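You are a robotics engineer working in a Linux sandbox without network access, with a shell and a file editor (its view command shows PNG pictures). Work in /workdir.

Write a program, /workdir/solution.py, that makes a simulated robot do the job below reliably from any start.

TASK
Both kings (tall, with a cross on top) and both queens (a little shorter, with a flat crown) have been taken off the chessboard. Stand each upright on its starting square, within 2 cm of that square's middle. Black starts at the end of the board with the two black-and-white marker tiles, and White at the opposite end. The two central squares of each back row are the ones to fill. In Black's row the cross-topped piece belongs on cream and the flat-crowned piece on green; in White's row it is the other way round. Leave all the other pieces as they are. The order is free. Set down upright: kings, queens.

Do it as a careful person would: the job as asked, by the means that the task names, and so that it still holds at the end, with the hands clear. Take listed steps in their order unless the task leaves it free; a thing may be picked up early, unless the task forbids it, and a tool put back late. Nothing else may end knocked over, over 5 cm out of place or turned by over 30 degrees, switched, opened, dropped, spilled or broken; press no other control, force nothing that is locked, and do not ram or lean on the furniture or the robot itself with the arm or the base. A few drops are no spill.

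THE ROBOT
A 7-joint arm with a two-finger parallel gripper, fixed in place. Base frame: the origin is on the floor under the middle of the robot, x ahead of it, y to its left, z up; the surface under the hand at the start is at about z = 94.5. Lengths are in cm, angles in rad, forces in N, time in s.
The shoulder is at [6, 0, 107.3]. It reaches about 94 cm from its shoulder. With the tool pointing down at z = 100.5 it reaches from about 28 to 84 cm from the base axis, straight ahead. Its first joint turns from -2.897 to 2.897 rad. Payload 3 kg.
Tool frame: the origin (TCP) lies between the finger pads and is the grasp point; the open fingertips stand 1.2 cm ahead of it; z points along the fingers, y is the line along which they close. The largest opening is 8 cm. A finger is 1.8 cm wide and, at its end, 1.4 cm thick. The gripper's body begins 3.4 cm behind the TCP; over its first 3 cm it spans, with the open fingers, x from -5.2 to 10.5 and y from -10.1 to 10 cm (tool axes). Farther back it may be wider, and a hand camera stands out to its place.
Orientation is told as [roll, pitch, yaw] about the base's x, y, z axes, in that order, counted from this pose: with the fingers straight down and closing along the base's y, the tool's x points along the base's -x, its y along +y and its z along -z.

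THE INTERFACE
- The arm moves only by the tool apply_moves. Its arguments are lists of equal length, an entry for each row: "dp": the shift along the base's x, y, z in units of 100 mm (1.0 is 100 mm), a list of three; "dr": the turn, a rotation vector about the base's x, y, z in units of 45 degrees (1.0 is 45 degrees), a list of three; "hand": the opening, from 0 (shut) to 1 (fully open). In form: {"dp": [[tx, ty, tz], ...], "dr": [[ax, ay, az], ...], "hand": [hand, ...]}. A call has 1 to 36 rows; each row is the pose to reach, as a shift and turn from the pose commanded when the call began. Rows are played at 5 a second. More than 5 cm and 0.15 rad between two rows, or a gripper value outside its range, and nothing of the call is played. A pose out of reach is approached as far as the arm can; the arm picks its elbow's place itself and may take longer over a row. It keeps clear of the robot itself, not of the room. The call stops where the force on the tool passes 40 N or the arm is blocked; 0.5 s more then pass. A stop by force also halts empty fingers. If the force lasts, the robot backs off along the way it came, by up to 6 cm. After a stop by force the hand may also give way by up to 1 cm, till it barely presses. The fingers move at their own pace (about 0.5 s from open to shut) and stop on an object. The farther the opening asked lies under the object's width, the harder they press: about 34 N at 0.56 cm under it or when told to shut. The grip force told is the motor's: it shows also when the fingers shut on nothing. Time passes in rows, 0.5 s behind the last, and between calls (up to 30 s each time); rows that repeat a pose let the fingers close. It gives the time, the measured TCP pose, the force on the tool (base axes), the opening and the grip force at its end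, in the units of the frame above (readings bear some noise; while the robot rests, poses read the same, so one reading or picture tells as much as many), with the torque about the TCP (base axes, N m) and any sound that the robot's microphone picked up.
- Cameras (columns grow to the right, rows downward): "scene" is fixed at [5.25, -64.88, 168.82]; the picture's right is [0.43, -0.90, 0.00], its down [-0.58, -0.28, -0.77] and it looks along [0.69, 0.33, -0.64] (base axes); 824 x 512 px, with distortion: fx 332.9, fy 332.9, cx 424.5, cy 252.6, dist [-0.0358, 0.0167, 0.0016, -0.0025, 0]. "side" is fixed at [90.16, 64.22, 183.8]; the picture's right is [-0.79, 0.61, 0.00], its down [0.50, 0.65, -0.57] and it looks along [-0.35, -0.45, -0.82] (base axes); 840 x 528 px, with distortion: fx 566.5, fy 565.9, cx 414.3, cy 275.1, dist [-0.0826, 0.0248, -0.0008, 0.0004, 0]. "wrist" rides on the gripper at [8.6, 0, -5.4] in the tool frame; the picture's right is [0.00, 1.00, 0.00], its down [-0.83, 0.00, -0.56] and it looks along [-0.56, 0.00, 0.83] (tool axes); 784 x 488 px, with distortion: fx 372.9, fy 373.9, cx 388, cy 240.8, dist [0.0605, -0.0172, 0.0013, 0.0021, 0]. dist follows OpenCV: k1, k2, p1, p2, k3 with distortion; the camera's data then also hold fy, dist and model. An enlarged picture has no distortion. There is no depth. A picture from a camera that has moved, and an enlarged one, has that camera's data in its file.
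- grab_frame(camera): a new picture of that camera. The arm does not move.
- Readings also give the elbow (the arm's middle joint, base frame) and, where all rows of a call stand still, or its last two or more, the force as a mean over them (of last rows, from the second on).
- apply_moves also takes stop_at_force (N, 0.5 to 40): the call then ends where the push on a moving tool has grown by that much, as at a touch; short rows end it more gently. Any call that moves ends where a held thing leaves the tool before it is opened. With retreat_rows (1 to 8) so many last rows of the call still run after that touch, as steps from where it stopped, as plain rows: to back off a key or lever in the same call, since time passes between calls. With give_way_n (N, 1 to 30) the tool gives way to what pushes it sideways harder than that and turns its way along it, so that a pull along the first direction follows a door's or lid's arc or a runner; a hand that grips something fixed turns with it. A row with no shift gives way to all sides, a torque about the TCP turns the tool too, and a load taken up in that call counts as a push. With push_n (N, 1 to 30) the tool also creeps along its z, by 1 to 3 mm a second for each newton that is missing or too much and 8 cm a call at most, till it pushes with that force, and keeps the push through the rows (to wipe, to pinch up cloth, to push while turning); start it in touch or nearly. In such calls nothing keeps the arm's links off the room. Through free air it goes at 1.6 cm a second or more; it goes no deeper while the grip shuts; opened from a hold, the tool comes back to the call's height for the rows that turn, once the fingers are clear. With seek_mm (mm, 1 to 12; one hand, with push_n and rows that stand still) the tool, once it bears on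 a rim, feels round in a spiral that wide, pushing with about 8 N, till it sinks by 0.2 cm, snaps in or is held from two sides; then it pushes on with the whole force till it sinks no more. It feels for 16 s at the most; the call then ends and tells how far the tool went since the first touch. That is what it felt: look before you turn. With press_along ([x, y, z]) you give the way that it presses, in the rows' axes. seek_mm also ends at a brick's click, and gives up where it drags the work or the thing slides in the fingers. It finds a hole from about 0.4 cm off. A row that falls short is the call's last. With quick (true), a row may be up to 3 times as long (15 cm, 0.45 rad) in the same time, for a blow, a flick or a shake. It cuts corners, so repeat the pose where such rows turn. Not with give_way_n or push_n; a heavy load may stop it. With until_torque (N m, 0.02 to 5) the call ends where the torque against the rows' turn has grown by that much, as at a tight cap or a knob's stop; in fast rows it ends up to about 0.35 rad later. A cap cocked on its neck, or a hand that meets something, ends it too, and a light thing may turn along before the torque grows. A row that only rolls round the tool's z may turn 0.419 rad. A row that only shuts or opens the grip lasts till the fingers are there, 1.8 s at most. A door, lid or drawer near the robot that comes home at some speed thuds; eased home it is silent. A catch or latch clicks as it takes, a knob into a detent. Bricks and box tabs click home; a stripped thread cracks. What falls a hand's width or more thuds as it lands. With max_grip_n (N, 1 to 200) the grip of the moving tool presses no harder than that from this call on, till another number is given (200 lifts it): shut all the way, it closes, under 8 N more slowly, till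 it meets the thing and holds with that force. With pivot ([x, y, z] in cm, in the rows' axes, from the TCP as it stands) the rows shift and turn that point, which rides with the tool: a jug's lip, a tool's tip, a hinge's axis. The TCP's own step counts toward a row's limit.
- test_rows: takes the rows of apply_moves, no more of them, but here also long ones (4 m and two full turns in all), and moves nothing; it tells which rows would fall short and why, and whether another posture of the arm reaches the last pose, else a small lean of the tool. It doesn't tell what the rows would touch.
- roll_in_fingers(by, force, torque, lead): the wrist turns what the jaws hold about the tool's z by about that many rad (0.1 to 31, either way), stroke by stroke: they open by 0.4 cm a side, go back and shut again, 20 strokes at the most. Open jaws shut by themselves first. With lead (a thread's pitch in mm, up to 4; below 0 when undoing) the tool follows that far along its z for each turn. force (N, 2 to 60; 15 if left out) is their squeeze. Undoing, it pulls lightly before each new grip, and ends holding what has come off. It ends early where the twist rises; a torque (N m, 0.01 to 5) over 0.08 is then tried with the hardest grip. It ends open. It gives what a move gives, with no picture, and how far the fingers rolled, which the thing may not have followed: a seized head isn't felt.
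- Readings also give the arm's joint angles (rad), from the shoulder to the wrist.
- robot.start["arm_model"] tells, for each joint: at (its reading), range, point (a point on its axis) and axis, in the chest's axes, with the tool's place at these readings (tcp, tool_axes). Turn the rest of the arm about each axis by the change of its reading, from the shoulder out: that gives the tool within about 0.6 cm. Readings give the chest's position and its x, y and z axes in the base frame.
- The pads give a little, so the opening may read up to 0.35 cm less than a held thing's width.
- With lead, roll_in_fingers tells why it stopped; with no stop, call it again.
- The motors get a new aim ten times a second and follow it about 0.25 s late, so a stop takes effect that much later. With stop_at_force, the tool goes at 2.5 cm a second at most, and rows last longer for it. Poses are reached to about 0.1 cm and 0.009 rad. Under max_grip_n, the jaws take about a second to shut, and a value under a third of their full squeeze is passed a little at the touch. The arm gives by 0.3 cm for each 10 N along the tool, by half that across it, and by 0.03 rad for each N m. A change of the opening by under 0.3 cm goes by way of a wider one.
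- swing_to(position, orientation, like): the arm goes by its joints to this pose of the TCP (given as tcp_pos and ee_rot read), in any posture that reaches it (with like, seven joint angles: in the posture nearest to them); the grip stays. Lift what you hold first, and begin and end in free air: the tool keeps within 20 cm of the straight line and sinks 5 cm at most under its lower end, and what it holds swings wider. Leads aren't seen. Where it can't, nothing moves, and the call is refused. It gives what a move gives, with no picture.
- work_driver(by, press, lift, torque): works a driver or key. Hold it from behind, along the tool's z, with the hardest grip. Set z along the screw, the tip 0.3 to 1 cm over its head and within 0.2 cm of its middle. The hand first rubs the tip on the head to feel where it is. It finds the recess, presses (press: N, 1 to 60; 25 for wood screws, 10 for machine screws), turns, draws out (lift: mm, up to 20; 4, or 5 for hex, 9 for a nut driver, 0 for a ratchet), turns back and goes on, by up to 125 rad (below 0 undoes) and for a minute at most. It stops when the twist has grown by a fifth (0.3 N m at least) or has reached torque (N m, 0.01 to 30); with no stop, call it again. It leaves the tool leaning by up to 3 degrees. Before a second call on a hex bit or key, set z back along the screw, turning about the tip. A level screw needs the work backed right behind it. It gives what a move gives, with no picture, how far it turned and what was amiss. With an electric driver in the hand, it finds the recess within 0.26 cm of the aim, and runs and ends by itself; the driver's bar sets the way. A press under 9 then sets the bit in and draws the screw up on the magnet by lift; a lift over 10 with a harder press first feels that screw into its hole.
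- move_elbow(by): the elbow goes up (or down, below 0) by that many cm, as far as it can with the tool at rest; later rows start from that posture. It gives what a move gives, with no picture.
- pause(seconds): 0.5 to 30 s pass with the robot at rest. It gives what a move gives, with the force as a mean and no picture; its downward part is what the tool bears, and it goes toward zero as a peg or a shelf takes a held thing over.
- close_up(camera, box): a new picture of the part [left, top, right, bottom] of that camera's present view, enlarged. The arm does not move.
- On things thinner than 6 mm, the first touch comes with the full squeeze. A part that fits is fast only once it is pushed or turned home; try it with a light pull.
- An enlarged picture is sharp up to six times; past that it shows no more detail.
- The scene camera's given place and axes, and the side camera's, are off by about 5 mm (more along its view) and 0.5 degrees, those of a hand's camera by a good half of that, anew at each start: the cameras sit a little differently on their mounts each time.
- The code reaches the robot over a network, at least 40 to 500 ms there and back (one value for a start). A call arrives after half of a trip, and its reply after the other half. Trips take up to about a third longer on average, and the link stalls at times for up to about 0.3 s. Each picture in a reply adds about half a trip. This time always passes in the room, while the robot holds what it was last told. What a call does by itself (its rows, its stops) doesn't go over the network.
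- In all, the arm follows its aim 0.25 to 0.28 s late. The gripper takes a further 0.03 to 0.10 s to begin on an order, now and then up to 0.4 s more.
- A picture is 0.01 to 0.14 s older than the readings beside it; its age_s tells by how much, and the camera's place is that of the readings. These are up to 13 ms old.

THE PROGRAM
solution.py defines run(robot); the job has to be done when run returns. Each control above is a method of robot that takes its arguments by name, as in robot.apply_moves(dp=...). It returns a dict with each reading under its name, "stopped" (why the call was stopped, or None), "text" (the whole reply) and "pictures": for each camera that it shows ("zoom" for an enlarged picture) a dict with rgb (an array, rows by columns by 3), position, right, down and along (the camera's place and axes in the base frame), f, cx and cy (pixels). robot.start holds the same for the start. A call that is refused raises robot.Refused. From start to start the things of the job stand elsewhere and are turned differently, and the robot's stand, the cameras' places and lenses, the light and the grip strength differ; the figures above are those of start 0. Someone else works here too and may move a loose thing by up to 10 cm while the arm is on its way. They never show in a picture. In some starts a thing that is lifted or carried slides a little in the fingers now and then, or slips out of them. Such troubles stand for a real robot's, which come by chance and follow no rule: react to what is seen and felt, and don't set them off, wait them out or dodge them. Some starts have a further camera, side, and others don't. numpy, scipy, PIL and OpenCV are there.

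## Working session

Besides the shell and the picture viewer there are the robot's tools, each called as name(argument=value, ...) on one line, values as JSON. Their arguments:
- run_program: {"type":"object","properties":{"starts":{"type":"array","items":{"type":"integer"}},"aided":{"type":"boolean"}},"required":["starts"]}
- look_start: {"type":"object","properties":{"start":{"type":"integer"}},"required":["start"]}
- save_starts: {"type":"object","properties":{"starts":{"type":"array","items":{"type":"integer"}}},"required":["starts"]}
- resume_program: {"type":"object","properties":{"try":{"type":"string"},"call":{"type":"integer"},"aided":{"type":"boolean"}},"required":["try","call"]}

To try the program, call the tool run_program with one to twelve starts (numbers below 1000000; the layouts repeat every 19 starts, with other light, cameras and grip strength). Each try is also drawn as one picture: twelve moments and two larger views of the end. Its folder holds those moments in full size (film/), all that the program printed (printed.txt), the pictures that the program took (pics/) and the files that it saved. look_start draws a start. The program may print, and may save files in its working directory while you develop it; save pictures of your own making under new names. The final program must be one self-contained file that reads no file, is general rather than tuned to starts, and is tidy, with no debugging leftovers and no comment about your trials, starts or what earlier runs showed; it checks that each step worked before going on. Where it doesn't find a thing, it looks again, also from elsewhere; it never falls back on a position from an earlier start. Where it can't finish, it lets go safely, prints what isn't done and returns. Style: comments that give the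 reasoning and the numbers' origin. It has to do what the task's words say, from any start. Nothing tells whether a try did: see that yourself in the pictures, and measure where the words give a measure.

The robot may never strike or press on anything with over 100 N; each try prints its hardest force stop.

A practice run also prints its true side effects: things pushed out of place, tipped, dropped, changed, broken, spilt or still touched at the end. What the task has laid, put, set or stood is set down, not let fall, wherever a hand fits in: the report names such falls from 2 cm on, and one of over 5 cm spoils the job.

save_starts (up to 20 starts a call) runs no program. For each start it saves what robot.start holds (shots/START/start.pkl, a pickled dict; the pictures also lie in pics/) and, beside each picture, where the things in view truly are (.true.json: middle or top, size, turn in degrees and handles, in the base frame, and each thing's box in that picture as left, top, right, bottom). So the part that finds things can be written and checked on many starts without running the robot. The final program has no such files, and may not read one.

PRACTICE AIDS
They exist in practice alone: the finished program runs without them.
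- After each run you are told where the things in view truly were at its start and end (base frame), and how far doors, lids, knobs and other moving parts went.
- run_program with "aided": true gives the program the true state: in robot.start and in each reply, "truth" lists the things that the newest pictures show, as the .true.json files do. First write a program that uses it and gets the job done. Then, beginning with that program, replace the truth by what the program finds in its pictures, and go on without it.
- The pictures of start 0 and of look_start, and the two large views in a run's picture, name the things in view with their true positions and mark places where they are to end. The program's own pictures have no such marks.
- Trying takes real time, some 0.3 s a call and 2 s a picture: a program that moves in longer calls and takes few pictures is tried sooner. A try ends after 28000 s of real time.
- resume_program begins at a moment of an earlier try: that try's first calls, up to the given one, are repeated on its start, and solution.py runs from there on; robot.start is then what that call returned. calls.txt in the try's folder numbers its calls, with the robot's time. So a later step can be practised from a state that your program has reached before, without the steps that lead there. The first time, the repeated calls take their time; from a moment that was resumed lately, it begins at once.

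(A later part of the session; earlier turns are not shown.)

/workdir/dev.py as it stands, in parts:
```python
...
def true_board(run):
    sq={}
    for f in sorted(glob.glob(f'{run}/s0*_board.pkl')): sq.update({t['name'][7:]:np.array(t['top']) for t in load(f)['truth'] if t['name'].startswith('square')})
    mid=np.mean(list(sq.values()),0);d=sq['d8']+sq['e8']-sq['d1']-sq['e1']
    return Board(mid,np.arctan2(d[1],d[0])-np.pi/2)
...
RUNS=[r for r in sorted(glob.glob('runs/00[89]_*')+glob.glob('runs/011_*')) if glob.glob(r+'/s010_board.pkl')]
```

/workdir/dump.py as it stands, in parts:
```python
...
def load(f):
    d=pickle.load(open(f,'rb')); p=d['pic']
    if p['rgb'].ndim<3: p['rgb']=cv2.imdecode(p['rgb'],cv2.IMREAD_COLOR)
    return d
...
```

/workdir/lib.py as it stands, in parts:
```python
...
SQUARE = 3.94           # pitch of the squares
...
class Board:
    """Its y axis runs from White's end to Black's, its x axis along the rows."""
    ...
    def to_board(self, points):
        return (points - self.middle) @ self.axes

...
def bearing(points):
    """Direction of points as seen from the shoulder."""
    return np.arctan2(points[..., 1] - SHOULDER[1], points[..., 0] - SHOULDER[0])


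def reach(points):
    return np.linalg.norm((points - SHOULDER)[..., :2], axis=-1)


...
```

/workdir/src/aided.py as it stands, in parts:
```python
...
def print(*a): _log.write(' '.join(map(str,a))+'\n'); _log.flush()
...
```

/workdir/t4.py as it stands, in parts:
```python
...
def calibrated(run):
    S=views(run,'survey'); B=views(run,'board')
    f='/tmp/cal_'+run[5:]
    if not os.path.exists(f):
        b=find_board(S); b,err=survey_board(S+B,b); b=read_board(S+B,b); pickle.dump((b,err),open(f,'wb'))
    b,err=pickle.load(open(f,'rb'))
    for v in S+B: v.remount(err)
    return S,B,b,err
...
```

```bash
cd /workdir; cat src/c_x_piece.py
```

```text
# ---------------------------------------------------------------------------------------------
# Finding pieces by their outlines
# ---------------------------------------------------------------------------------------------
def doubled(tangents):
    """Directions across an outline with these tangents, in the form of `edge_field`."""
    x, y = unit(tangents).T
    return np.c_[y ** 2 - x ** 2, -2 * x * y]


def outline(piece, view, count):
    """Points of the piece that make up its outline in this view, their heights along it, and
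    the directions across the outline.  None if the piece is out of the picture."""
    across = unit(np.cross(piece.axis, piece.foot - view.position))
    angles = np.arange(32)[:, None] * np.pi / 16
    circle = np.cos(angles) * across + np.sin(angles) * np.cross(piece.axis, across)
    heights, radii = PROFILE[piece.kind].T
    rings = piece.point(heights[:, None, None]) + radii[:, None, None] * circle
    pixels = view.project(rings)
    low, high = pixels.min((0, 1)), pixels.max((0, 1))
    if low.min() < -400 or high.min() < -50 or (low > np.add(view.free.shape[::-1], 50)).any():
        return None
    # The body is drawn enlarged, slice by slice, and its border is traced.
    scale = 280 / (high - low).max()
    canvas = np.zeros((300, 300), np.uint8)
    drawn = np.rint((pixels - low) * scale + 10).astype(np.int32)
    for lower, upper in zip(drawn, drawn[1:]):
        cv2.fillConvexPoly(canvas, cv2.convexHull(np.vstack([lower, upper])), 1)
    border = cv2.findContours(canvas, cv2.RETR_EXTERNAL, cv2.CHAIN_APPROX_NONE)[0][0][:, 0]
    at = np.arange(count) * len(border) // count
    tangents = border[(at + 5) % len(border)] - border[at - 5]
    border = (border[at] - 10) / scale + low
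    # Each point of the border lies as deep as the nearest point of the rings.
    nearest = ((border[:, None] - pixels.reshape(-1, 2)) ** 2).sum(-1).argmin(1)
    depths = (rings.reshape(-1, 3)[nearest] - view.position) @ view.axes[:, 2]
    rays = np.c_[(border - view.centre) / view.focus, np.ones(count)] @ view.axes.T
    points = view.position + depths[:, None] * rays
    return points, (points - piece.foot) @ piece.axis, doubled(tangents)


def agreement(piece, view, trials, count):
    """For trial changes (n, 6) of the piece's foot and axis: how well the picture's edges run
    along its outline (1 all round, about 0 by chance), and the share of it that is in sight."""
    found = outline(piece, view, count)
    if found is None:
        return np.zeros((2, len(trials)))
    points, heights, across = found
    edges, seen = view.sample(view.edges, points + trials[:, None, :3]
                              + heights[:, None] * trials[:, None, 3:])
    return np.array([((edges * across).sum(-1) * seen).mean(1), seen.mean(1)])


def fit(piece, views, moves, stiffness=0.0):
    """The piece moved to where its outline fits best, with its score.  Each row of `moves` is
    the largest change of foot and axis to try in one direction; ever finer grids span them.
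    Each cm that the foot moves has to gain `stiffness` in score."""
    count = 31 if len(moves) == 2 else 15
    steps = np.array(list(itertools.product(np.linspace(-1, 1, count), repeat=len(moves))))
    first = piece.foot
    for share in (1, 0.25, 0.08):
        trials = share * steps @ moves
        total, seen = sum(agreement(piece, view, trials, 80) for view in views)
        scores = total / np.maximum(seen, 0.8)      # a fifth of it may be out of sight
        moved = np.linalg.norm(piece.foot + trials[:, :3] - first, axis=1)
        best = np.argmax(scores - stiffness * moved)
        piece = replace(piece, foot=piece.foot + trials[best, :3],
                        axis=unit(piece.axis + trials[best, 3:]), score=scores[best])
    return piece


def fit_resting(piece, views, span):
    """A piece at rest may be up to `span` from where it is thought to be; a lying one may also
    be turned about its middle."""
    moves = span * np.eye(2, 6)
    if not piece.standing:
        aside = 0.12 * np.cross(UP, piece.axis)
        moves = np.vstack([moves, np.r_[-4.3 * aside, aside]])
    return fit(piece, views, moves)


def fit_held(piece, view, arm):
    """A held piece may have slid along itself and swung about the pads.  One view tells these
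    apart only roughly, so it takes clear edges to move the piece."""
    lever = (arm.position - piece.foot) @ piece.axis
    sideways, forward = arm.axes[:, 1], unit(np.cross(arm.axes[:, 1], piece.axis))
    swings = [np.r_[-lever * way, way] * angle for way, angle in ((forward, 0.15), (sideways, 0.1))]
    return fit(piece, [view], np.array([np.r_[1.7 * piece.axis, 0, 0, 0], *swings]), 0.12)


def lightness(piece, views):
    """The median grey level (0 to 255) down the middle of the piece."""
    points = piece.point(np.linspace(0.5, 8, 16)[:, None])
    levels = [log[seen].mean(-1) for log, seen in (view.sample(view.log, points) for view in views)]
    return np.exp(np.median(np.concatenate(levels))) - 12


def identify(guess, views):
    """The king or queen that best explains the views near a guess, and by how much it beats
    the other kind.  Black pieces read under 50 in any light, white ones over 90."""
    worse, piece = sorted((fit_resting(replace(guess, kind=kind), views, 1.2) for kind in PROFILE),
                          key=lambda option: option.score)
    if piece.score > 0:
        piece.colour = "white" if lightness(piece, views) > 66 else "black"
    return piece, piece.score - worse.score


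def peaks(scores, points, board):
    """Up to eight best spots of a map that lie beside the board, in reach and 3 cm apart."""
    scores = scores * (board.distance(points) > 1) * (reach(points) < FARTHEST)
    for _ in range(8):
        at = np.unravel_index(scores.argmax(), scores.shape)
        if scores[at] > 0.3:        # clutter gets this far, so each spot is looked at closely
            yield at
        scores[np.linalg.norm(points - points[at], axis=-1) < 3] = 0


def scan_standing(views, board):
    """Guesses at pieces that stand on the table: each kind's outline is tried every 0.3 cm."""
    step, cell = 0.3, 27        # the outline is drawn anew every 27 steps
    feet = plane(*(np.arange(*span, step) for span in SEARCH), board.table_z)
    best = np.zeros(feet.shape[:2])
    for kind in PROFILE:
        total, weight = np.zeros((2,) + feet.shape[:2])
        for view in views:
            maps = np.zeros((2,) + feet.shape[:2], np.float32)
            for r, c in itertools.product(*(range(0, n, cell) for n in feet.shape[:2])):
                part = feet[r:r + cell, c:c + cell]
                middle = part.mean((0, 1))
                # Beyond 75 cm a stem is under 5 pixels wide.
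                if reach(middle) < FARTHEST + 5 and np.linalg.norm(middle - view.position) < 75:
                    shifts = (part - middle).reshape(-1, 3)
                    found = agreement(Piece("", kind, middle), view, np.c_[shifts, 0 * shifts], 40)
                    maps[:, r:r + cell, c:c + cell] = found.reshape(2, *part.shape[:2])
            usable = maps[1] > 0.6
            total += cv2.dilate(maps[0], np.ones((3, 3))) * usable      # a view may be a step off
            weight += maps[1] * usable
        best = np.maximum(best, total / (weight + 0.3))     # several views count more than one
    return [Piece("", "king", feet[at], score=best[at]) for at in peaks(best, feet, board)]


def scan_lying(views, board):
    """Guesses at pieces that lie on the table: their side outline is tried every 5 degrees on a
    top view at the height of their axis."""
    step, half = 0.15, 34
    points = plane(*(np.arange(*span, step) for span in SEARCH), board.table_z + 1.25)
    samples = []
    for view in views:
        log, seen = view.sample(view.log, points)
        # Only within 50 degrees of straight down does a lying piece keep its outline.
        steep = unit(view.position - points)[..., 2] > 0.64
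        samples.append((edge_field(log), (seen & steep)[..., None]))
    edges = mean_over_views(samples)
    heights = np.linspace(0.1, 8.3, 42)
    radii = np.mean([np.interp(heights, *profile.T) for profile in PROFILE.values()], 0)
    end = np.linspace(-1.4, 1.4, 15)
    sides = [np.c_[heights, radii], np.c_[heights, -radii], np.c_[0 * end, end]]
    shape = np.vstack(sides) - (4.3, 0)
    tangents = np.vstack([np.gradient(side, axis=0) for side in sides])
    best, angles = np.zeros((2,) + points.shape[:2])
    for angle in np.radians(np.arange(0, 360, 5)):
        spin = turn(angle * UP)[:2, :2]
        pattern = np.zeros((2 * half + 1, 2 * half + 1, 2), np.float32)
        columns, rows = np.rint(shape @ spin.T / step).astype(int).T + half
        pattern[rows, columns] = doubled(tangents @ spin.T) / len(shape)
        scores = sum(cv2.filter2D(edges[..., k], -1, pattern[..., k]) for k in (0, 1))
        angles[scores > best] = angle
        best = np.maximum(best, scores)
    guesses = []
    for at in peaks(best, points, board):
        axis = np.cos(LYING_DIP) * heading(angles[at]) - np.sin(LYING_DIP) * UP
        guesses.append(Piece("", "king", points[at] - 4.3 * axis, axis, best[at]))
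    return guesses
```

```bash
cd /workdir; cat src/d_plan.py src/e_arm.py
```

```text
# ---------------------------------------------------------------------------------------------
# Planning
# ---------------------------------------------------------------------------------------------
CARRY_RISE = BOARD_RISE + 11.0   # a carried foot above the table: 1.3 over a king on the board
ENOUGH_ROOM = 1.5                # more than this is no safer: the hand is placed to about 0.2


@dataclass
class Way:
    """One way for the hand to come to a piece: the path runs from the carrying height down to
    the grip, and is left the same way."""
    height: float
    lean: float
    axes: np.ndarray
    path: np.ndarray
    room: float


class Ways:
    """All ways that the arm can reach for a piece that stands, or is to stand, at `foot`."""

    def __init__(self, kind, foot, board):
        grid = [(h, lean, facing) for h in GRIP_HEIGHTS[kind]
                for lean in (-20, -10, 0, 10, 20, 25, 30, 35, 40, 45, 50, 55, 60)
                for facing in (range(-180, 180, 15) if lean < 20 else range(-48, 49, 8))]
        height, lean, facing = np.array(grid, float).T
        lean, facing = np.radians(lean), np.radians(facing)
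        outward = heading(bearing(foot) + facing)
        axes = tool_axes(bearing(foot) + facing, lean)
        # Between the pieces on the board the way is straight up.  On the table a leaning hand
        # also draws back as it rises, since the arm reaches less far up there.
        on_board = foot[2] > board.table_z + 1
        back = outward * np.sin(lean)[:, None] * (0 if on_board else 8)
        grip = foot + height[:, None] * UP
        top = board.table_z + CARRY_RISE - foot[2]
        path = np.stack([grip + top * UP - back, grip + 5.5 * UP - 0.4 * back,
                         grip + 1.5 * UP, grip], 1)
        joints, found = solve_arm(path, np.repeat(axes, 4, 0))
        keep = found.reshape(-1, 4).all(1)
        self.height, self.lean, self.axes, self.path = (a[keep] for a in (height, lean, axes, path))
        self.joints = joints.reshape(-1, 4, 7)[keep].reshape(-1, 7)
        self.fixed_room = np.minimum(self._least(room_from_ground(self.joints, OPENING, board)),
                                     self._least(room_from_balls(self.joints, OPENING, board.balls())))
        # What speaks against a way, in cm of room: a leaning hand, a high grip, a stretched
        # elbow, and a wrist turned far from the middle of its range.
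        joints = self.joints.reshape(-1, 4, 7)
        self.cost = (0.6 * np.abs(self.lean) + 1.5 * (self.height - min(GRIP_HEIGHTS[kind]))
                     + 1.0 * np.maximum(0.8 - joints[:, :, 3].min(1), 0)
                     + 0.04 * np.abs(joints[:, 3, 6] + 0.8))
        self.known = {}

    @staticmethod
    def _least(room):
        return room.reshape(-1, 4).min(1)

    def room(self, others):
        """Each way's least gap from everything, with the given kings and queens about."""
        room = self.fixed_room
        for other in others:
            key = (other.kind, *other.foot, *other.axis)
                balls = other.balls()
                gaps = self._least(room_from_balls(self.joints, OPENING, balls))
                # The held piece (1.6 at its foot) travels the path as well.
                feet = self.path - self.height[:, None, None] * UP
                feet = np.concatenate([feet, (feet[:, 1:] + feet[:, :-1]) / 2], 1)
                passing = np.linalg.norm(feet[:, :, None] + 0.6 * UP - balls[:, :3], axis=-1)
                self.known[key] = np.minimum(gaps, (passing - balls[:, 3]).min((1, 2)) - 0.6)
            room = np.minimum(room, self.known[key])
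        return room

    def best(self, others):
        """For each grip (height, lean), the worth of its best way and that way."""
        room = self.room(others)
        worth = np.minimum(room, ENOUGH_ROOM) + 0.03 * np.minimum(room, 5) - self.cost
        best = {}
        for i in np.argsort(-worth):
            grip = (self.height[i], self.lean[i])
            if grip not in best and room[i] > 0:
                best[grip] = worth[i], Way(*grip, self.axes[i], self.path[i], room[i])
        return best


def choose_transfer(source, target, others):
    """The best pair of ways with the same grip, so that the piece arrives upright, with its
    worth.  Where two separate grips are clearly better, the second way is None: the piece is
    to be put down nearer the robot and taken anew."""
    takes, puts = source.best(others), target.best(others)
    if not takes or not puts:
        return -np.inf, None, None
    take_worth, take = max(takes.values(), key=lambda found: found[0])
    put_worth = max(worth for worth, _ in puts.values())
    plans = [(min(take_worth, put_worth) - 0.45, take, None)]
    plans += [(min(takes[g][0], puts[g][0]) + 0.01 * (takes[g][0] + puts[g][0]),
               takes[g][1], puts[g][1]) for g in takes if g in puts]
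    return max(plans, key=lambda plan: plan[0])


def choose_next(pieces, todo, board):
    """The piece to begin with: the first of the order whose tightest step is the roomiest."""
    sources = {p: Ways(p.kind, p.foot, board) for p in todo}
    targets = {p: Ways(p.kind, board.home(p), board) for p in todo}
    at_home = {p: Piece(p.colour, p.kind, board.home(p)) for p in todo}
    worths = {}

    def worth(piece, done):
        if (piece, done) not in worths:
            others = [at_home[p] if p in done else p for p in pieces if p is not piece]
            takes, puts = sources[piece].best(others), targets[piece].best(others)
            worths[piece, done] = [max((w for w, _ in ways.values()), default=-9)
                                   for ways in (takes, puts)]
        return worths[piece, done]

    def rank(order):
        steps = [w for i, p in enumerate(order) for w in worth(p, frozenset(order[:i]))]
        # Among orders that are as good, near pieces go first and so leave the arm's way.
        nearest_first = sum(i * reach(p.foot) for i, p in enumerate(order))
        return sum(-np.exp(-2 * w) for w in steps) + 1e-4 * nearest_first

    return max(itertools.permutations(todo), key=rank)[0]


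# The hand camera's place in the tool's axes, and how far it looks aside from the fingers.
CAMERA_PLACE = np.array([8.6, 0.0, -5.4])
CAMERA_ASIDE = np.radians(34)


def camera_poses(target, side, rise, distance):
    """Tool poses that point the hand camera at the target from this side, this far above the
    level and from this far away."""
    side, rise, distance = (np.asarray(a, float) for a in np.broadcast_arrays(side, rise, distance))
    axes = tool_axes(side, rise + CAMERA_ASIDE - np.pi / 2)
    away = np.cos(rise)[..., None] * heading(side) + np.sin(rise)[..., None] * UP
    return target + distance[..., None] * away - axes @ CAMERA_PLACE, axes


def choose_look(target, side, rise, distance, board, pieces):
    """The reachable tool pose that comes nearest to the wished view of the target, stays well
    above all things and has no loose piece in its line of sight."""
    grid = np.array(list(itertools.product(np.radians(np.arange(-180, 180, 20)),
                                           np.radians([-20, -10, 0, 10, 20]), (0, 6, 12))))
    positions, axes = camera_poses(target, side + grid[:, 0], rise + grid[:, 1], distance + grid[:, 2])
    joints, found = solve_arm(positions, axes)
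    cost = np.abs(grid) @ [1.0, 2.0, 0.05] + np.maximum(0.8 - joints[:, 3], 0)
    high = room_from_ground(joints, 8.0, board) > 13.0
    sight = unit(positions + axes @ CAMERA_PLACE - target)
    for piece in pieces:
        if np.linalg.norm((piece.point(4) - target)[:2]) > 2.5:
            offsets = piece.balls()[:, :3] - target
            aside = np.linalg.norm(np.cross(sight[:, None], offsets), axis=-1).min(1)
            cost += 0.5 * np.maximum(4.0 - aside, 0)
    cost[~(found & high)] = np.inf
    best = np.argmin(cost)
    return (positions[best], axes[best]) if np.isfinite(cost[best]) else None


# ---------------------------------------------------------------------------------------------
# Moving
# ---------------------------------------------------------------------------------------------
class Setback(Exception):
    """A step didn't go as planned; the job looks again and plans anew."""


class Arm:
    """The robot's controls in terms of tool poses, with the newest readings."""

    def __init__(self, robot):
        self.robot = robot
        self.opening = min(robot.start["gripper_width"], 8.0)
        self._read(robot.start)
        self.aim = self.position, self.axes

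    def _read(self, reply):
        self.position = np.array(reply["tcp_pos"], float)
        self.axes = Rotation.from_euler("xyz", reply["ee_rot"]).as_matrix() @ TOOL_DOWN
        self.joints = np.array(reply["joint angles"], float)
        self.width = reply["gripper_width"]

    def _arrived(self, reply, position, axes):
        """Rows count from the commanded pose.  That is the one asked for, unless the call was
        cut short."""
        self._read(reply)
        missed = (reply["stopped"] or "out of reach" in reply["text"]
                  or np.linalg.norm(self.position - position) > 0.8)
        self.aim = (self.position, self.axes) if missed else (position, axes)
        return reply["stopped"]

    def play(self, positions, axes, **options):
        """Plays the poses as rows, 36 to a call.  Returns why it was stopped, or None."""
        for first in range(0, len(positions), 36):
            rows = slice(first, first + 36)
            shifts = (positions[rows] - self.aim[0]) / 10
            turns = Rotation.from_matrix(axes[rows] @ self.aim[1].T).as_rotvec() / (np.pi / 4)
            reply = self.robot.apply_moves(dp=shifts.tolist(), dr=turns.tolist(),
                                           hand=[self.opening / 8] * len(shifts), **options)
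            stopped = self._arrived(reply, positions[rows][-1], axes[rows][-1])
            if stopped:
                return stopped
            if np.linalg.norm(self.position - positions[rows][-1]) > 1.5:
                return "it fell short"
        return None

    def move(self, points, axes=None, step=2.5, **options):
        """Goes straight from point to point, `step` cm a row at most, and turns on the way."""
        corners = np.vstack([self.aim[0], points])
        axes = self.aim[1] if axes is None else axes
        twist = Rotation.from_matrix(axes @ self.aim[1].T).as_rotvec()
        legs = [np.linspace(a, b, int(np.linalg.norm(b - a) / step) + 2)[1:]
                for a, b in zip(corners, corners[1:])]
        line = np.vstack([corners[:1], *legs])
        count = max(len(line) - 1, int(np.linalg.norm(twist) / 0.1) + 1)
        share = np.arange(1, count + 1) / count
        positions = np.stack([np.interp(share, np.linspace(0, 1, len(line)), c) for c in line.T], 1)
        return self.play(positions, turn(share[:, None] * twist) @ self.aim[1], **options)

    def must_move(self, points, axes=None, step=2.5, **options):
        stopped = self.move(points, axes, step, **options)
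        if stopped:
            raise Setback(f"a move ended early ({stopped})")

    def settle(self, position):
        """Takes out the 0.1 to 0.4 cm that the arm is left off by after a longer move."""
        for _ in range(2):
            error = position - self.position
            if np.linalg.norm(error) > 0.12:
                self.must_move([self.aim[0] + error])
                self.aim = position, self.aim[1]

    def set_fingers(self, opening):
        """Three rows and the rest behind them outlast the fingers' lag and travel."""
        self.opening = opening
        self.play(np.tile(self.aim[0], (3, 1)), np.tile(self.aim[1], (3, 1, 1)))

    def arc(self, position, axes):
        """Carries a piece round the shoulder.  Bearing, reach, height, lean and wrist roll all
        change evenly, so the way stays in reach and the piece as upright as at both ends."""
        ends = []
        for p, a in (self.aim, (position, axes)):
            facing = np.arctan2(a[1, 1], a[0, 1]) + np.pi / 2
            low = np.pi - (JOINT_MIN[6] + JOINT_MAX[6]) / 2 - np.pi
            roll = (facing - bearing(p) - low) % (2 * np.pi) + low
            ends.append([bearing(p), reach(p), p[2], roll, np.arctan2(a[2, 0], -a[2, 2])])
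        start, change = np.array(ends[0]), np.subtract(ends[1], ends[0])
        length = np.linalg.norm([change[0] * max(start[1], ends[1][1]), change[1], change[2]])
        angle = np.hypot(change[0] + change[3], change[4])
        # The pace swells and ebbs; at its peak it is 3.9 cm or 0.13 rad a row.
        count = int(max(length / 2.5, angle / 0.08)) + 2
        share = (1 - np.cos(np.pi * np.arange(1, count + 1) / count)) / 2
        way = start + share[:, None] * change
        positions = SHOULDER * [1, 1, 0] + way[:, 1:2] * heading(way[:, 0]) + way[:, 2:3] * UP
        stopped = self.play(positions, tool_axes(way[:, 0] + way[:, 3], way[:, 4]))
        if stopped:
            raise Setback(f"carrying ended early ({stopped})")

    def swing(self, goal):
        """Goes by the joints to a posture.  Long swings are refused, so the big joints go
        0.5 rad at a time."""
        start = self.joints
        count = int(np.abs(goal - start)[:4].max() / 0.9) + 1
        for joints in np.linspace(start, goal, count + 1)[1:]:
            tool = link_frames(joints)[0, 6]
            position, axes = tool[:3, 3], tool[:3, :3]
            angles = Rotation.from_matrix(axes @ TOOL_DOWN).as_euler("xyz")
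            try:
                reply = self.robot.swing_to(position=position.tolist(), orientation=angles.tolist(),
                                            like=joints.tolist())
            except self.robot.Refused as refusal:
                raise Setback(f"a swing was refused ({refusal})")
            stopped = self._arrived(reply, position, axes)
            if stopped:
                raise Setback(f"a swing ended early ({stopped})")
```

```bash
cd /workdir; cat src/aided.py; cat dev.py; cat t4.py | head -60; cat dump.py
```

```text
import pickle, time
_log=open('log.txt','w')
def print(*a): _log.write(' '.join(map(str,a))+'\n'); _log.flush()
class Spy:
    def __init__(s,robot): s.r=robot; s.start=robot.start; s.Refused=robot.Refused; s.truth=robot.start.get('truth'); s.last=robot.start; s.n=0; s.sq={}
    def __getattr__(s,name):
        def call(**kw):
            r=getattr(s.r,name)(**kw); s.n+=1
            if 'truth' in r: s.truth=r['truth']; s.sq.update({t['name'][7:]:np.array(t['top']) for t in s.truth if t['name'].startswith('square')})
            if 'tcp_pos' in r:
                s.last=r
                extra=[l for l in r['text'].split('\n') if l.split(':')[0] not in('time','tcp_pos','ee_rot','wrist_force','torque','gripper_width','finger_force','joint angles','elbow','chest position','chest axes','mean force',"joints allow a turn about the tool's z of")]
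                if extra: print('     !',s.n,name,r['time'],r['tcp_pos'],'w',r['gripper_width'],extra)
            return r
        return call
def run(real):
    robot=Spy(real); arm=Arm(robot); shots=[0]
    def shot(tag):
        r=robot.grab_frame(camera='wrist'); p=dict(r['pictures']['wrist']); 
        p['rgb']=cv2.imencode('.png',p['rgb'])[1]
        pickle.dump(dict(pic=p,truth=r['truth'],position=arm.position,axes=arm.axes,width=arm.width,joints=arm.joints),open(f's{shots[0]:03d}_{tag}.pkl','wb')); shots[0]+=1
    def royal(): return [t for t in robot.truth if t['name'] in('chess king','chess queen')]
    def go(p,a):
        q,ok=solve_arm(p,a); assert ok[0],p
        arm.swing(q[0])
    def show(tag):
        t=min(royal(),key=lambda t:np.linalg.norm(np.array(t['centre'])-arm.position))
        print('  ',tag,robot.n,robot.last['time'],np.round(arm.position,2),'err',np.round(arm.position-arm.aim[0],2),'q3',arm.joints[2],'w',arm.width,t['name'][6:],t['centre'],'tilt',t['tilt'],'rel',np.round((t['centre']-arm.position)@arm.axes,1))
    arm.must_move([[*arm.position[:2],130]],step=4)
    order=[-54,-18,18,54] if bearing(arm.position)<0 else [54,18,-18,-54]
    for ring,(r,z,lean,azs) in enumerate(((36,134,0,order),(64,130,-5,order[::-1]))):
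        for az in np.radians(azs):
            go(SHOULDER*[1,1,0]+r*heading(az)+z*UP,tool_axes(az+np.pi,np.radians(lean))); shot('survey')
    sq=robot.sq
    mid=np.mean(list(sq.values()),0);d=sq['d8']+sq['e8']-sq['d1']-sq['e1']
    board=Board(mid,np.arctan2(d[1],d[0])-np.pi/2)
    occ={(0,0),(1,0),(2,0),(5,0),(7,0),(0,1),(1,1),(2,1),(5,1),(6,1),(7,1),(5,2),(3,3),(4,3),(2,4),(3,4),(4,5),(0,6),(1,6),(5,6),(6,6),(7,6),(0,7),(1,7),(2,7),(5,7),(6,7),(7,7)}
    board.empty=frozenset(set(itertools.product(range(8),repeat=2))-occ)
    for side,rise,dist in ((180,62,36),(90,75,34),(0,95,34)):
        go(*choose_look(board.middle,bearing(board.middle)+np.radians(side),np.radians(rise),dist,board,[])); shot('board')
    names=[('black','king'),('black','queen'),('white','king'),('white','queen')]
    pieces=[Piece(c,k,np.array([*t['centre'][:2],94.5])) for (c,k),t in zip(names,royal())]
    def update():
        moved=False
        for p,t in zip(pieces,royal()):
            f=np.array([*t['centre'][:2],t['foot_top_z'][0]])
            if np.linalg.norm(f-p.foot)>0.6 and p is not held: print('   MOVED',p.name,p.foot,t); moved=True
            if p is not held: p.foot=f; p.axis=UP if t['tilt']<20 else heading(0)
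        return moved
    todo=list(pieces); held=None
    for attempt in range(12):
        if not todo: break
        update(); t0=time.time()
        todo=[p for p in pieces if np.linalg.norm(p.foot-board.home(p))>1 and p.standing]
        if not todo: break
        p=choose_next(pieces,todo,board); others=[o for o in pieces if o is not p]
        try:
            go(*choose_look(p.point(4.5),bearing(p.foot)+np.pi,np.radians(46),27,board,pieces)); shot('look')
            if update(): continue
            target=board.home(p)
            worth,take,put=choose_transfer(Ways(p.kind,p.foot,board),Ways(p.kind,target,board),others)
            if put is None:
                for r in (66,60,54):
                  for da in (0,-.1,-.2,.1):
                    target=SHOULDER*[1,1,0]+r*heading(bearing(p.foot)+da)+94.5*UP
                    if board.distance(target)>7 and all(np.linalg.norm(target-o.foot)>9 for o in others):
                        put=Ways(p.kind,target,board).best(others).get((take.height,take.lean),(0,None))[1]
                    if put: break
                  if put: break
            print(p.name,np.round(p.foot,1),'->',np.round(target,1),'h',take.height,'lean',round(np.degrees(take.lean)),'room',round(take.room,1),round(put.room,1),'plan s',round(time.time()-t0,1))
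            go(take.path[0],take.axes); arm.opening=OPENING
            arm.must_move(take.path[1:2],take.axes); shot('near'); show('near')
            if update(): arm.must_move(take.path[:1]); continue
            arm.must_move(take.path[2:],step=1); arm.settle(take.path[3]); arm.set_fingers(0); held=p; show('grip')
            arm.must_move(take.path[2:0:-1],step=1.5); shot('held'); show('held')
            arm.must_move(take.path[:1]); show('high')
            go(put.path[0],put.axes); shot('hover'); show('hover')
            arm.settle(put.path[0])
            st=arm.move([put.path[1],put.path[2]+UP],step=1.5,stop_at_force=4); shot('low'); show('low')
            st=st or arm.move([put.path[3]-1*UP],step=0.2,stop_at_force=3); show('touch')
            arm.set_fingers(OPENING); held=None
            arm.must_move(put.path[2::-1],step=1.5); shot('placed'); show('left'); update()
        except Setback as e:
            print('SETBACK',e); shot('setback'); show('setback'); held=None
            if 0.6<arm.width<3.3: arm.move([arm.position-16*UP],step=0.5,stop_at_force=3)
            arm.set_fingers(OPENING); arm.move([[*(arm.position[:2]-5*heading(bearing(arm.position))[:2]),119]]); shot('setback2'); update()
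    for side,rise,dist in ((180,62,36),):
        go(*choose_look(board.middle,bearing(board.middle)+np.radians(side),np.radians(rise),dist,board,[])); shot('final')
    print([(p.name,round(np.linalg.norm(p.foot-board.home(p)),2)) for p in pieces])
import glob,types,time,os,sys
import numpy as np
src=''.join(open(f).read() for f in sorted(glob.glob('/workdir/src/[a-e]_*.py')))
open('/workdir/lib.py','w').write(src)
from lib import *
from dump import load,grid
np.set_printoptions(precision=2,suppress=True,linewidth=170)
def view(f):
    d=load(f); v=View(d['pic'],types.SimpleNamespace(position=d['position'],axes=d['axes'],width=d['width'])); v.d=d; v.name=f; return v
def views(run,tag): return [view(f) for f in sorted(glob.glob(f'{run}/s*_{tag}.pkl'))]
def true_board(run):
    sq={}
    for f in sorted(glob.glob(f'{run}/s0*_board.pkl')): sq.update({t['name'][7:]:np.array(t['top']) for t in load(f)['truth'] if t['name'].startswith('square')})
    mid=np.mean(list(sq.values()),0);d=sq['d8']+sq['e8']-sq['d1']-sq['e1']
    return Board(mid,np.arctan2(d[1],d[0])-np.pi/2)
def rgb(log): return np.clip(np.exp(log)-12,0,255).astype(np.uint8)
RUNS=[r for r in sorted(glob.glob('runs/00[89]_*')+glob.glob('runs/011_*')) if glob.glob(r+'/s010_board.pkl')]
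from dev import *
import lib,pickle
lib.print=lambda *a:None
def calibrated(run):
    S=views(run,'survey'); B=views(run,'board')
    f='/tmp/cal_'+run[5:]
    if not os.path.exists(f):
        b=find_board(S); b,err=survey_board(S+B,b); b=read_board(S+B,b); pickle.dump((b,err),open(f,'wb'))
    b,err=pickle.load(open(f,'rb'))
    for v in S+B: v.remount(err)
    return S,B,b,err
def royals(v): return [t for t in v.d['truth'] if t['name'] in('chess king','chess queen')]
if __name__=='__main__':
 for lib.CHROMA,lib.EPS,lib.SIG,lib.DIL in ((1,0.03,1,3),(2.5,0.03,1,3),(2.5,0.03,1,1),(2.5,0.05,0.8,1),(2.5,0.02,1,1)):
  res=[]
  for run in RUNS[:13]:
    S,B,b,err=calibrated(run); t=time.time()
    step=0.3; x,y=(np.arange(*s,step) for s in SEARCH); feet=plane(x,y,b.table_z)
    m=np.maximum(*[scan(S+B,Piece('',k),feet,step) for k in PROFILE])*(b.distance(feet)>1)
    T=np.array([t['centre'][:2] for t in royals(B[0])])
    D=np.linalg.norm(feet[:,:,None,:2]-T,axis=-1)
    tr=[m[D[...,k]<0.7].max() for k in range(4) if reach(np.r_[T[k],0])>29]; f=m*(D.min(-1)>3); r,c=np.unravel_index(f.argmax(),f.shape)
    res.append((min(tr),np.mean(tr),f.max()))
  res=np.array(res); print(lib.CHROMA,lib.EPS,lib.SIG,lib.DIL,'mean',res.mean(0),'margins',res[:,0]-res[:,2])
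import sys,pickle,cv2,glob,numpy as np,os
def load(f):
    d=pickle.load(open(f,'rb')); p=d['pic']
    if p['rgb'].ndim<3: p['rgb']=cv2.imdecode(p['rgb'],cv2.IMREAD_COLOR)
    return d
def grid(ims,cols,out,w=None,labels=None):
    H=max(i.shape[0] for i in ims);W=max(i.shape[1] for i in ims)
    rows=(len(ims)+cols-1)//cols
    S=np.zeros((rows*H,cols*W,3),np.uint8)
    for k,i in enumerate(ims):
        r,c=divmod(k,cols);S[r*H:r*H+i.shape[0],c*W:c*W+i.shape[1]]=i if i.ndim==3 else i[...,None]
        if labels: cv2.putText(S,labels[k],(c*W+5,r*H+20),0,0.6,(255,255,0),2)
    if w: S=cv2.resize(S,(w,int(S.shape[0]*w/S.shape[1])),interpolation=cv2.INTER_AREA)
    cv2.imwrite(out,S[...,::-1])
if __name__=='__main__':
    fs=sys.argv[3:]
    grid([load(f)['pic']['rgb'] for f in fs],int(sys.argv[2]),sys.argv[1],w=1800,labels=[f[5:-4] for f in fs])
```

View /workdir/start0/pics/000_side.png

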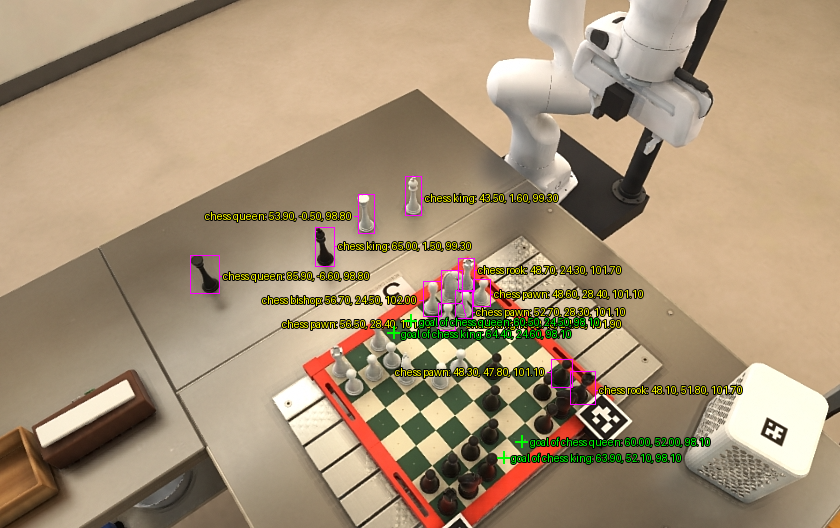

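```bash
cd /workdir; ls runs; ls runs/011_s4* 2>/dev/null | head -50; cat t_sag.py; cat shots/0/pics/*scene*.true.json | python3 -c "
import json,sys
d=json.load(sys.stdin)
d=d if isinstance(d,list) else d.get('things',d)
for t in d:
    if not t['name'].startswith('square'): print(str(t)[:260])
" | head -60
```

```text
002_start0
003_start0
004_start0
005_start0
007_start0
008_start13
008_start2
008_start7
009_start1
009_start10
009_start11
009_start12
009_start13
009_start15
009_start3
009_start4
009_start5
009_start6
009_start8
009_start9
010_start5
011_start10
011_start4
011_start7
011_start9
from lib import *
import json,glob
def truth(n):
    T={}
    for f in glob.glob(f'shots/{n}/pics/*.true.json'):
        d=json.load(open(f)); 
        d=d if isinstance(d,list) else d.get('things',d)
        for t in d: T[t['name'],tuple(t.get('centre',t.get('top',[])))]=t
    return list(T.values())
if __name__=='__main__':
  for n in (0,1,2,7,13,15):
    T=truth(n)
    sq={t['name'][7:]:np.array(t['top']) for t in T if t['name'].startswith('square')}
    mid=np.mean(list(sq.values()),0);d=sq['d8']+sq['e8']-sq['d1']-sq['e1']
    board=Board(mid,np.arctan2(d[1],d[0])-np.pi/2)
    P=[t for t in T if t['name'] in('chess king','chess queen')]
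    for t in P:
        f=np.array([*t['centre'][:2],94.5])
        for tgt in (sq['d1'],sq['e8']):
            lean=np.radians(np.clip((max(reach(f),reach(tgt))-74)*3,0,55))
            a=np.array([f-8*np.sin(lean)*heading(bearing(f)),tgt]);a[:,2]=116.3
            q,ok=solve_arm(a,tool_axes(bearing(a),lean))
            if not ok.all(): print('nok');continue
            fr=link_frames(np.linspace(q[0],q[1],21))[:,6]
            print(n,np.round(reach(a)),round(np.degrees(lean)),'dq',np.round(np.abs(q[1]-q[0])[:4].max(),2),'z',np.round(fr[:,2,3].min()-116.3,1),np.round(fr[:,2,3].max()-116.3,1),end=' | ')
        print()
{'name': 'chess king', 'centre': [65.0, 1.5, 99.3], 'size': [3.2, 3.2, 9.7], 'yaw': 122.0, 'tilt': 0, 'foot_top_z': [94.5, 104.2], 'box': [321, 244, 333, 271]}
{'name': 'chess queen', 'centre': [85.9, -6.6, 98.8], 'size': [3.2, 3.2, 8.6], 'yaw': -3.0, 'tilt': 0, 'foot_top_z': [94.5, 103.1], 'box': [376, 219, 385, 242]}
{'name': 'chess king', 'centre': [43.5, 1.6, 99.3], 'size': [3.2, 3.2, 9.7], 'yaw': 5.0, 'tilt': 0, 'foot_top_z': [94.5, 104.2], 'box': [270, 288, 288, 317]}
{'name': 'chess queen', 'centre': [53.9, -0.5, 98.8], 'size': [3.2, 3.2, 8.6], 'yaw': 154.0, 'tilt': 0, 'foot_top_z': [94.5, 103.1], 'box': [301, 268, 316, 295]}
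{'name': 'chess rook', 'centre': [48.7, 24.3, 101.7], 'size': [3.0, 3.0, 7.1], 'yaw': -118.0, 'tilt': 0, 'foot_top_z': [98.1, 105.2], 'box': [226, 251, 242, 273]}
{'name': 'chess pawn', 'centre': [48.6, 28.4, 101.1], 'size': [3.0, 2.9, 6.0], 'yaw': -74.0, 'tilt': 0, 'foot_top_z': [98.1, 104.1], 'box': [220, 251, 233, 269]}
{'name': 'chess knight', 'centre': [52.4, 24.5, 101.9], 'size': [3.5, 3.0, 7.7], 'yaw': 150.0, 'tilt': 0, 'foot_top_z': [98.1, 105.8], 'box': [234, 244, 251, 265]}
{'name': 'chess pawn', 'centre': [52.7, 28.3, 101.1], 'size': [3.0, 2.9, 6.0], 'yaw': -176.0, 'tilt': 0, 'foot_top_z': [98.1, 104.1], 'box': [230, 244, 242, 262]}
{'name': 'chess pawn', 'centre': [48.3, 47.8, 101.1], 'size': [3.0, 2.9, 6.0], 'yaw': -16.0, 'tilt': 0, 'foot_top_z': [98.1, 104.1], 'box': [179, 236, 194, 254]}
{'name': 'chess rook', 'centre': [48.1, 51.8, 101.7], 'size': [3.0, 3.0, 7.1], 'yaw': 90.0, 'tilt': 0, 'foot_top_z': [98.1, 105.2], 'box': [168, 230, 185, 250]}
{'name': 'chess bishop', 'centre': [56.7, 24.5, 102.0], 'size': [3.0, 3.0, 7.9], 'yaw': -179.0, 'tilt': 0, 'foot_top_z': [98.1, 106.0], 'box': [246, 236, 261, 258]}
{'name': 'chess pawn', 'centre': [56.5, 28.4, 101.1], 'size': [3.0, 2.9, 6.0], 'yaw': -2.0, 'tilt': 0, 'foot_top_z': [98.1, 104.1], 'box': [240, 237, 252, 254]}
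```

```bash
cd /workdir; cat > layouts.py <<'EOF'
from dev import *
import json,pickle
def truth(n):
    T={}
    for f in glob.glob(f'shots/{n}/pics/*.true.json'):
        d=json.load(open(f)); d=d if isinstance(d,list) else d.get('things',d)
        for t in d: T[t['name'],tuple(t.get('centre',t.get('top',[])))]=t
    return list(T.values())
def layout(n):
    T=truth(n)
    sq={t['name'][7:]:np.array(t['top']) for t in T if t['name'].startswith('square')}
    mid=np.mean(list(sq.values()),0);d=sq['d8']+sq['e8']-sq['d1']-sq['e1']
    board=Board(mid,np.arctan2(d[1],d[0])-np.pi/2)
    return T,sq,board
if __name__=='__main__':
  occ=set()
  for run in RUNS[:6]:
    b=true_board(run); o=set()
    for f in glob.glob(run+'/s0*_board.pkl'):
        for t in load(f)['truth']:
            if t['name'].startswith('chess') and 'centre' in t and t['name'] not in('chess king','chess queen') and 'board' not in t['name']:
                l=b.to_board(np.array(t['centre']))[:2]/SQUARE+3.5; o.add(tuple(np.rint(l).astype(int).tolist()))
    print(run,len(o),sorted(o))
  for n in range(19):
    T,sq,b=layout(n)
    P=[t for t in T if t['name'] in('chess king','chess queen')]
    print(n,len(sq),np.round(b.middle,1),round(np.degrees(b.yaw)),[(t['name'][6],*np.round([reach(np.array(t['centre'])),np.degrees(bearing(np.array(t['centre'])))]).astype(int).tolist()) for t in P], sorted({t['name'] for t in T if not t['name'].startswith(('square','chess'))}))
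EOF
python3 layouts.py
```

```text
runs/008_start2 14 [(0, 0), (0, 1), (1, 0), (1, 1), (2, 0), (2, 1), (2, 4), (2, 7), (3, 3), (3, 5), (4, 3), (4, 6), (5, 2), (5, 6)]
runs/008_start7 14 [(0, 0), (0, 1), (1, 0), (1, 1), (2, 0), (2, 1), (2, 4), (2, 7), (3, 3), (3, 5), (4, 3), (4, 6), (5, 2), (5, 6)]
runs/009_start1 14 [(0, 0), (0, 1), (1, 0), (1, 1), (2, 0), (2, 1), (2, 4), (2, 7), (3, 3), (3, 5), (4, 3), (4, 6), (5, 2), (5, 6)]
runs/009_start10 14 [(0, 0), (0, 1), (1, 0), (1, 1), (2, 0), (2, 1), (2, 4), (2, 7), (3, 3), (3, 5), (4, 3), (4, 6), (5, 2), (5, 6)]
runs/009_start11 13 [(0, 0), (0, 1), (1, 0), (1, 1), (2, 0), (2, 1), (2, 4), (3, 3), (3, 5), (4, 3), (5, 0), (5, 1), (5, 2)]
runs/009_start12 14 [(0, 0), (0, 1), (1, 0), (1, 1), (2, 0), (2, 1), (2, 4), (2, 7), (3, 3), (3, 5), (4, 3), (4, 6), (5, 2), (5, 6)]
0 4 [62.2 38.3 98.1] 1 [('k', 59, 1), ('q', 80, -5), ('k', 38, 2), ('q', 48, -1)] []
1 4 [53.9 39.  98.1] 1 [('k', 90, -5), ('q', 73, -1), ('k', 62, 2), ('q', 28, -13)] []
2 4 [47.6 29.  98.1] 1 [('k', 94, 2), ('q', 87, 3), ('k', 57, -22), ('q', 58, -16)] []
3 4 [48.4 34.  98.1] 1 [('k', 70, -6), ('q', 64, -15), ('k', 60, 4), ('q', 33, -27)] []
4 4 [ 69.4 -28.4  98.1] -44 [('k', 84, -45), ('q', 88, -51), ('k', 38, -46), ('q', 33, -74)] []
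5 4 [ 70.6 -22.5  98.1] -44 [('k', 82, -51), ('q', 83, -41), ('k', 41, -64), ('q', 37, -51)] []
6 4 [59.8 24.  98.1] 1 [('k', 80, -2), ('q', 86, -3), ('k', 77, -8), ('q', 49, -6)] []
7 4 [52.8 39.  98.1] 1 [('k', 91, -1), ('q', 69, 8), ('k', 35, 3), ('q', 25, 29)] []
8 4 [ 64.1 -16.   98.1] -44 [('k', 82, -47), ('q', 89, -43), ('k', 70, -49), ('q', 52, -70)] []
9 4 [51.1 29.  98.1] 1 [('k', 86, -6), ('q', 47, -8), ('k', 50, 3), ('q', 53, -3)] []
10 4 [51.9 29.  98.1] 1 [('k', 69, -6), ('q', 73, 0), ('k', 56, -7), ('q', 43, -8)] []
11 4 [71.6 34.  98.1] 1 [('k', 72, 8), ('q', 76, -11), ('k', 78, -2), ('q', 48, 1)] []
12 4 [54.6 39.  98.1] 1 [('k', 86, -2), ('q', 69, 8), ('k', 52, -15), ('q', 32, -11)] ['top drawer']
13 4 [73.8 39.  98.1] 1 [('k', 92, -3), ('q', 48, 0), ('k', 69, 2), ('q', 46, 8)] []
14 4 [53.3 29.  98.1] 1 [('k', 76, -1), ('q', 85, 1), ('k', 63, -18), ('q', 36, -21)] []
15 4 [ 68.2 -38.5  98.1] -224 [('k', 71, 24), ('q', 67, 1), ('k', 70, 5), ('q', 88, -14)] ['clock lever', 'clock reset key', 'clock start key', 'wooden tray']
16 4 [47.  29.  98.1] 1 [('k', 62, -5), ('q', 74, 2), ('k', 56, 0), ('q', 43, -26)] []
17 4 [56.9 29.  98.1] 1 [('k', 84, -7), ('q', 80, -15), ('k', 52, -14), ('q', 44, 5)] []
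18 4 [63.1 42.8 98.1] 1 [('k', 85, 7), ('q', 90, 3), ('k', 64, -4), ('q', 36, 16)] []
```

```bash
cd /workdir; cat > t12.py <<'EOF'
from layouts import *
from t4 import calibrated
for run in RUNS[:17]:
    S,B,b,err=calibrated(run)
    print(run,b.green,len(b.empty),' '.join(''.join('.' if (f,r) in b.empty else 'x' for f in range(8)) for r in range(8)))
EOF
python3 t12.py
```

```text
runs/008_start2 0 35 xxx..x.x xxx..xxx .....xx. ...xx... ..x..... ...x.... xx..xxxx xxx..xxx
runs/008_start7 0 35 xxx..x.x xxx..xxx .....xx. ...xx... ..x..... ...x.... xx..xxxx xxx..xxx
runs/009_start1 0 35 xxx..x.x xxx..xxx .....xx. ...xx... ..x..... ...x.... xx..xxxx xxx..xxx
runs/009_start10 0 35 xxx..x.x xxx..xxx .....xx. ...xx... ..x..... ...x.... xx..xxxx xxx..xxx
runs/009_start11 0 35 xxx..x.x xxx..xxx .....xx. ...xx... ..x..... ...x.... xx..xxxx xxx..xxx
runs/009_start12 0 35 xxx..x.x xxx..xxx .....xx. ...xx... ..x..... ...x.... xx..xxxx xxx..xxx
runs/009_start13 0 35 xxx..x.x xxx..xxx .....xx. ...xx... ..x..... ...x.... xx..xxxx xxx..xxx
runs/009_start15 0 35 xxx..x.x xxx..xxx .....xx. ...xx... ..x..... ...x.... xx..xxxx xxx..xxx
runs/009_start3 0 35 xxx..x.x xxx..xxx .....xx. ...xx... ..x..... ...x.... xx..xxxx xxx..xxx
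runs/009_start4 0 35 xxx..x.x xxx..xxx .....xx. ...xx... ..x..... ...x.... xx..xxxx xxx..xxx
runs/009_start5 0 35 xxx..x.x xxx..xxx .....xx. ...xx... ..x..... ...x.... xx..xxxx xxx..xxx
runs/009_start6 0 35 xxx..x.x xxx..xxx .....xx. ...xx... ..x..... ...x.... xx..xxxx xxx..xxx
runs/009_start9 0 35 xxx..x.x xxx..xxx .....xx. ...xx... ..x..... ...x.... xx..xxxx xxx..xxx
runs/011_start10 0 35 xxx..x.x xxx..xxx .....xx. ...xx... ..x..... ...x.... xx..xxxx xxx..xxx
runs/011_start4 0 35 xxx..x.x xxx..xxx .....xx. ...xx... ..x..... ...x.... xx..xxxx xxx..xxx
runs/011_start7 0 35 xxx..x.x xxx..xxx .....xx. ...xx... ..x..... ...x.... xx..xxxx xxx..xxx
runs/011_start9 0 35 xxx..x.x xxx..xxx .....xx. ...xx... ..x..... ...x.... xx..xxxx xxx..xxx
```

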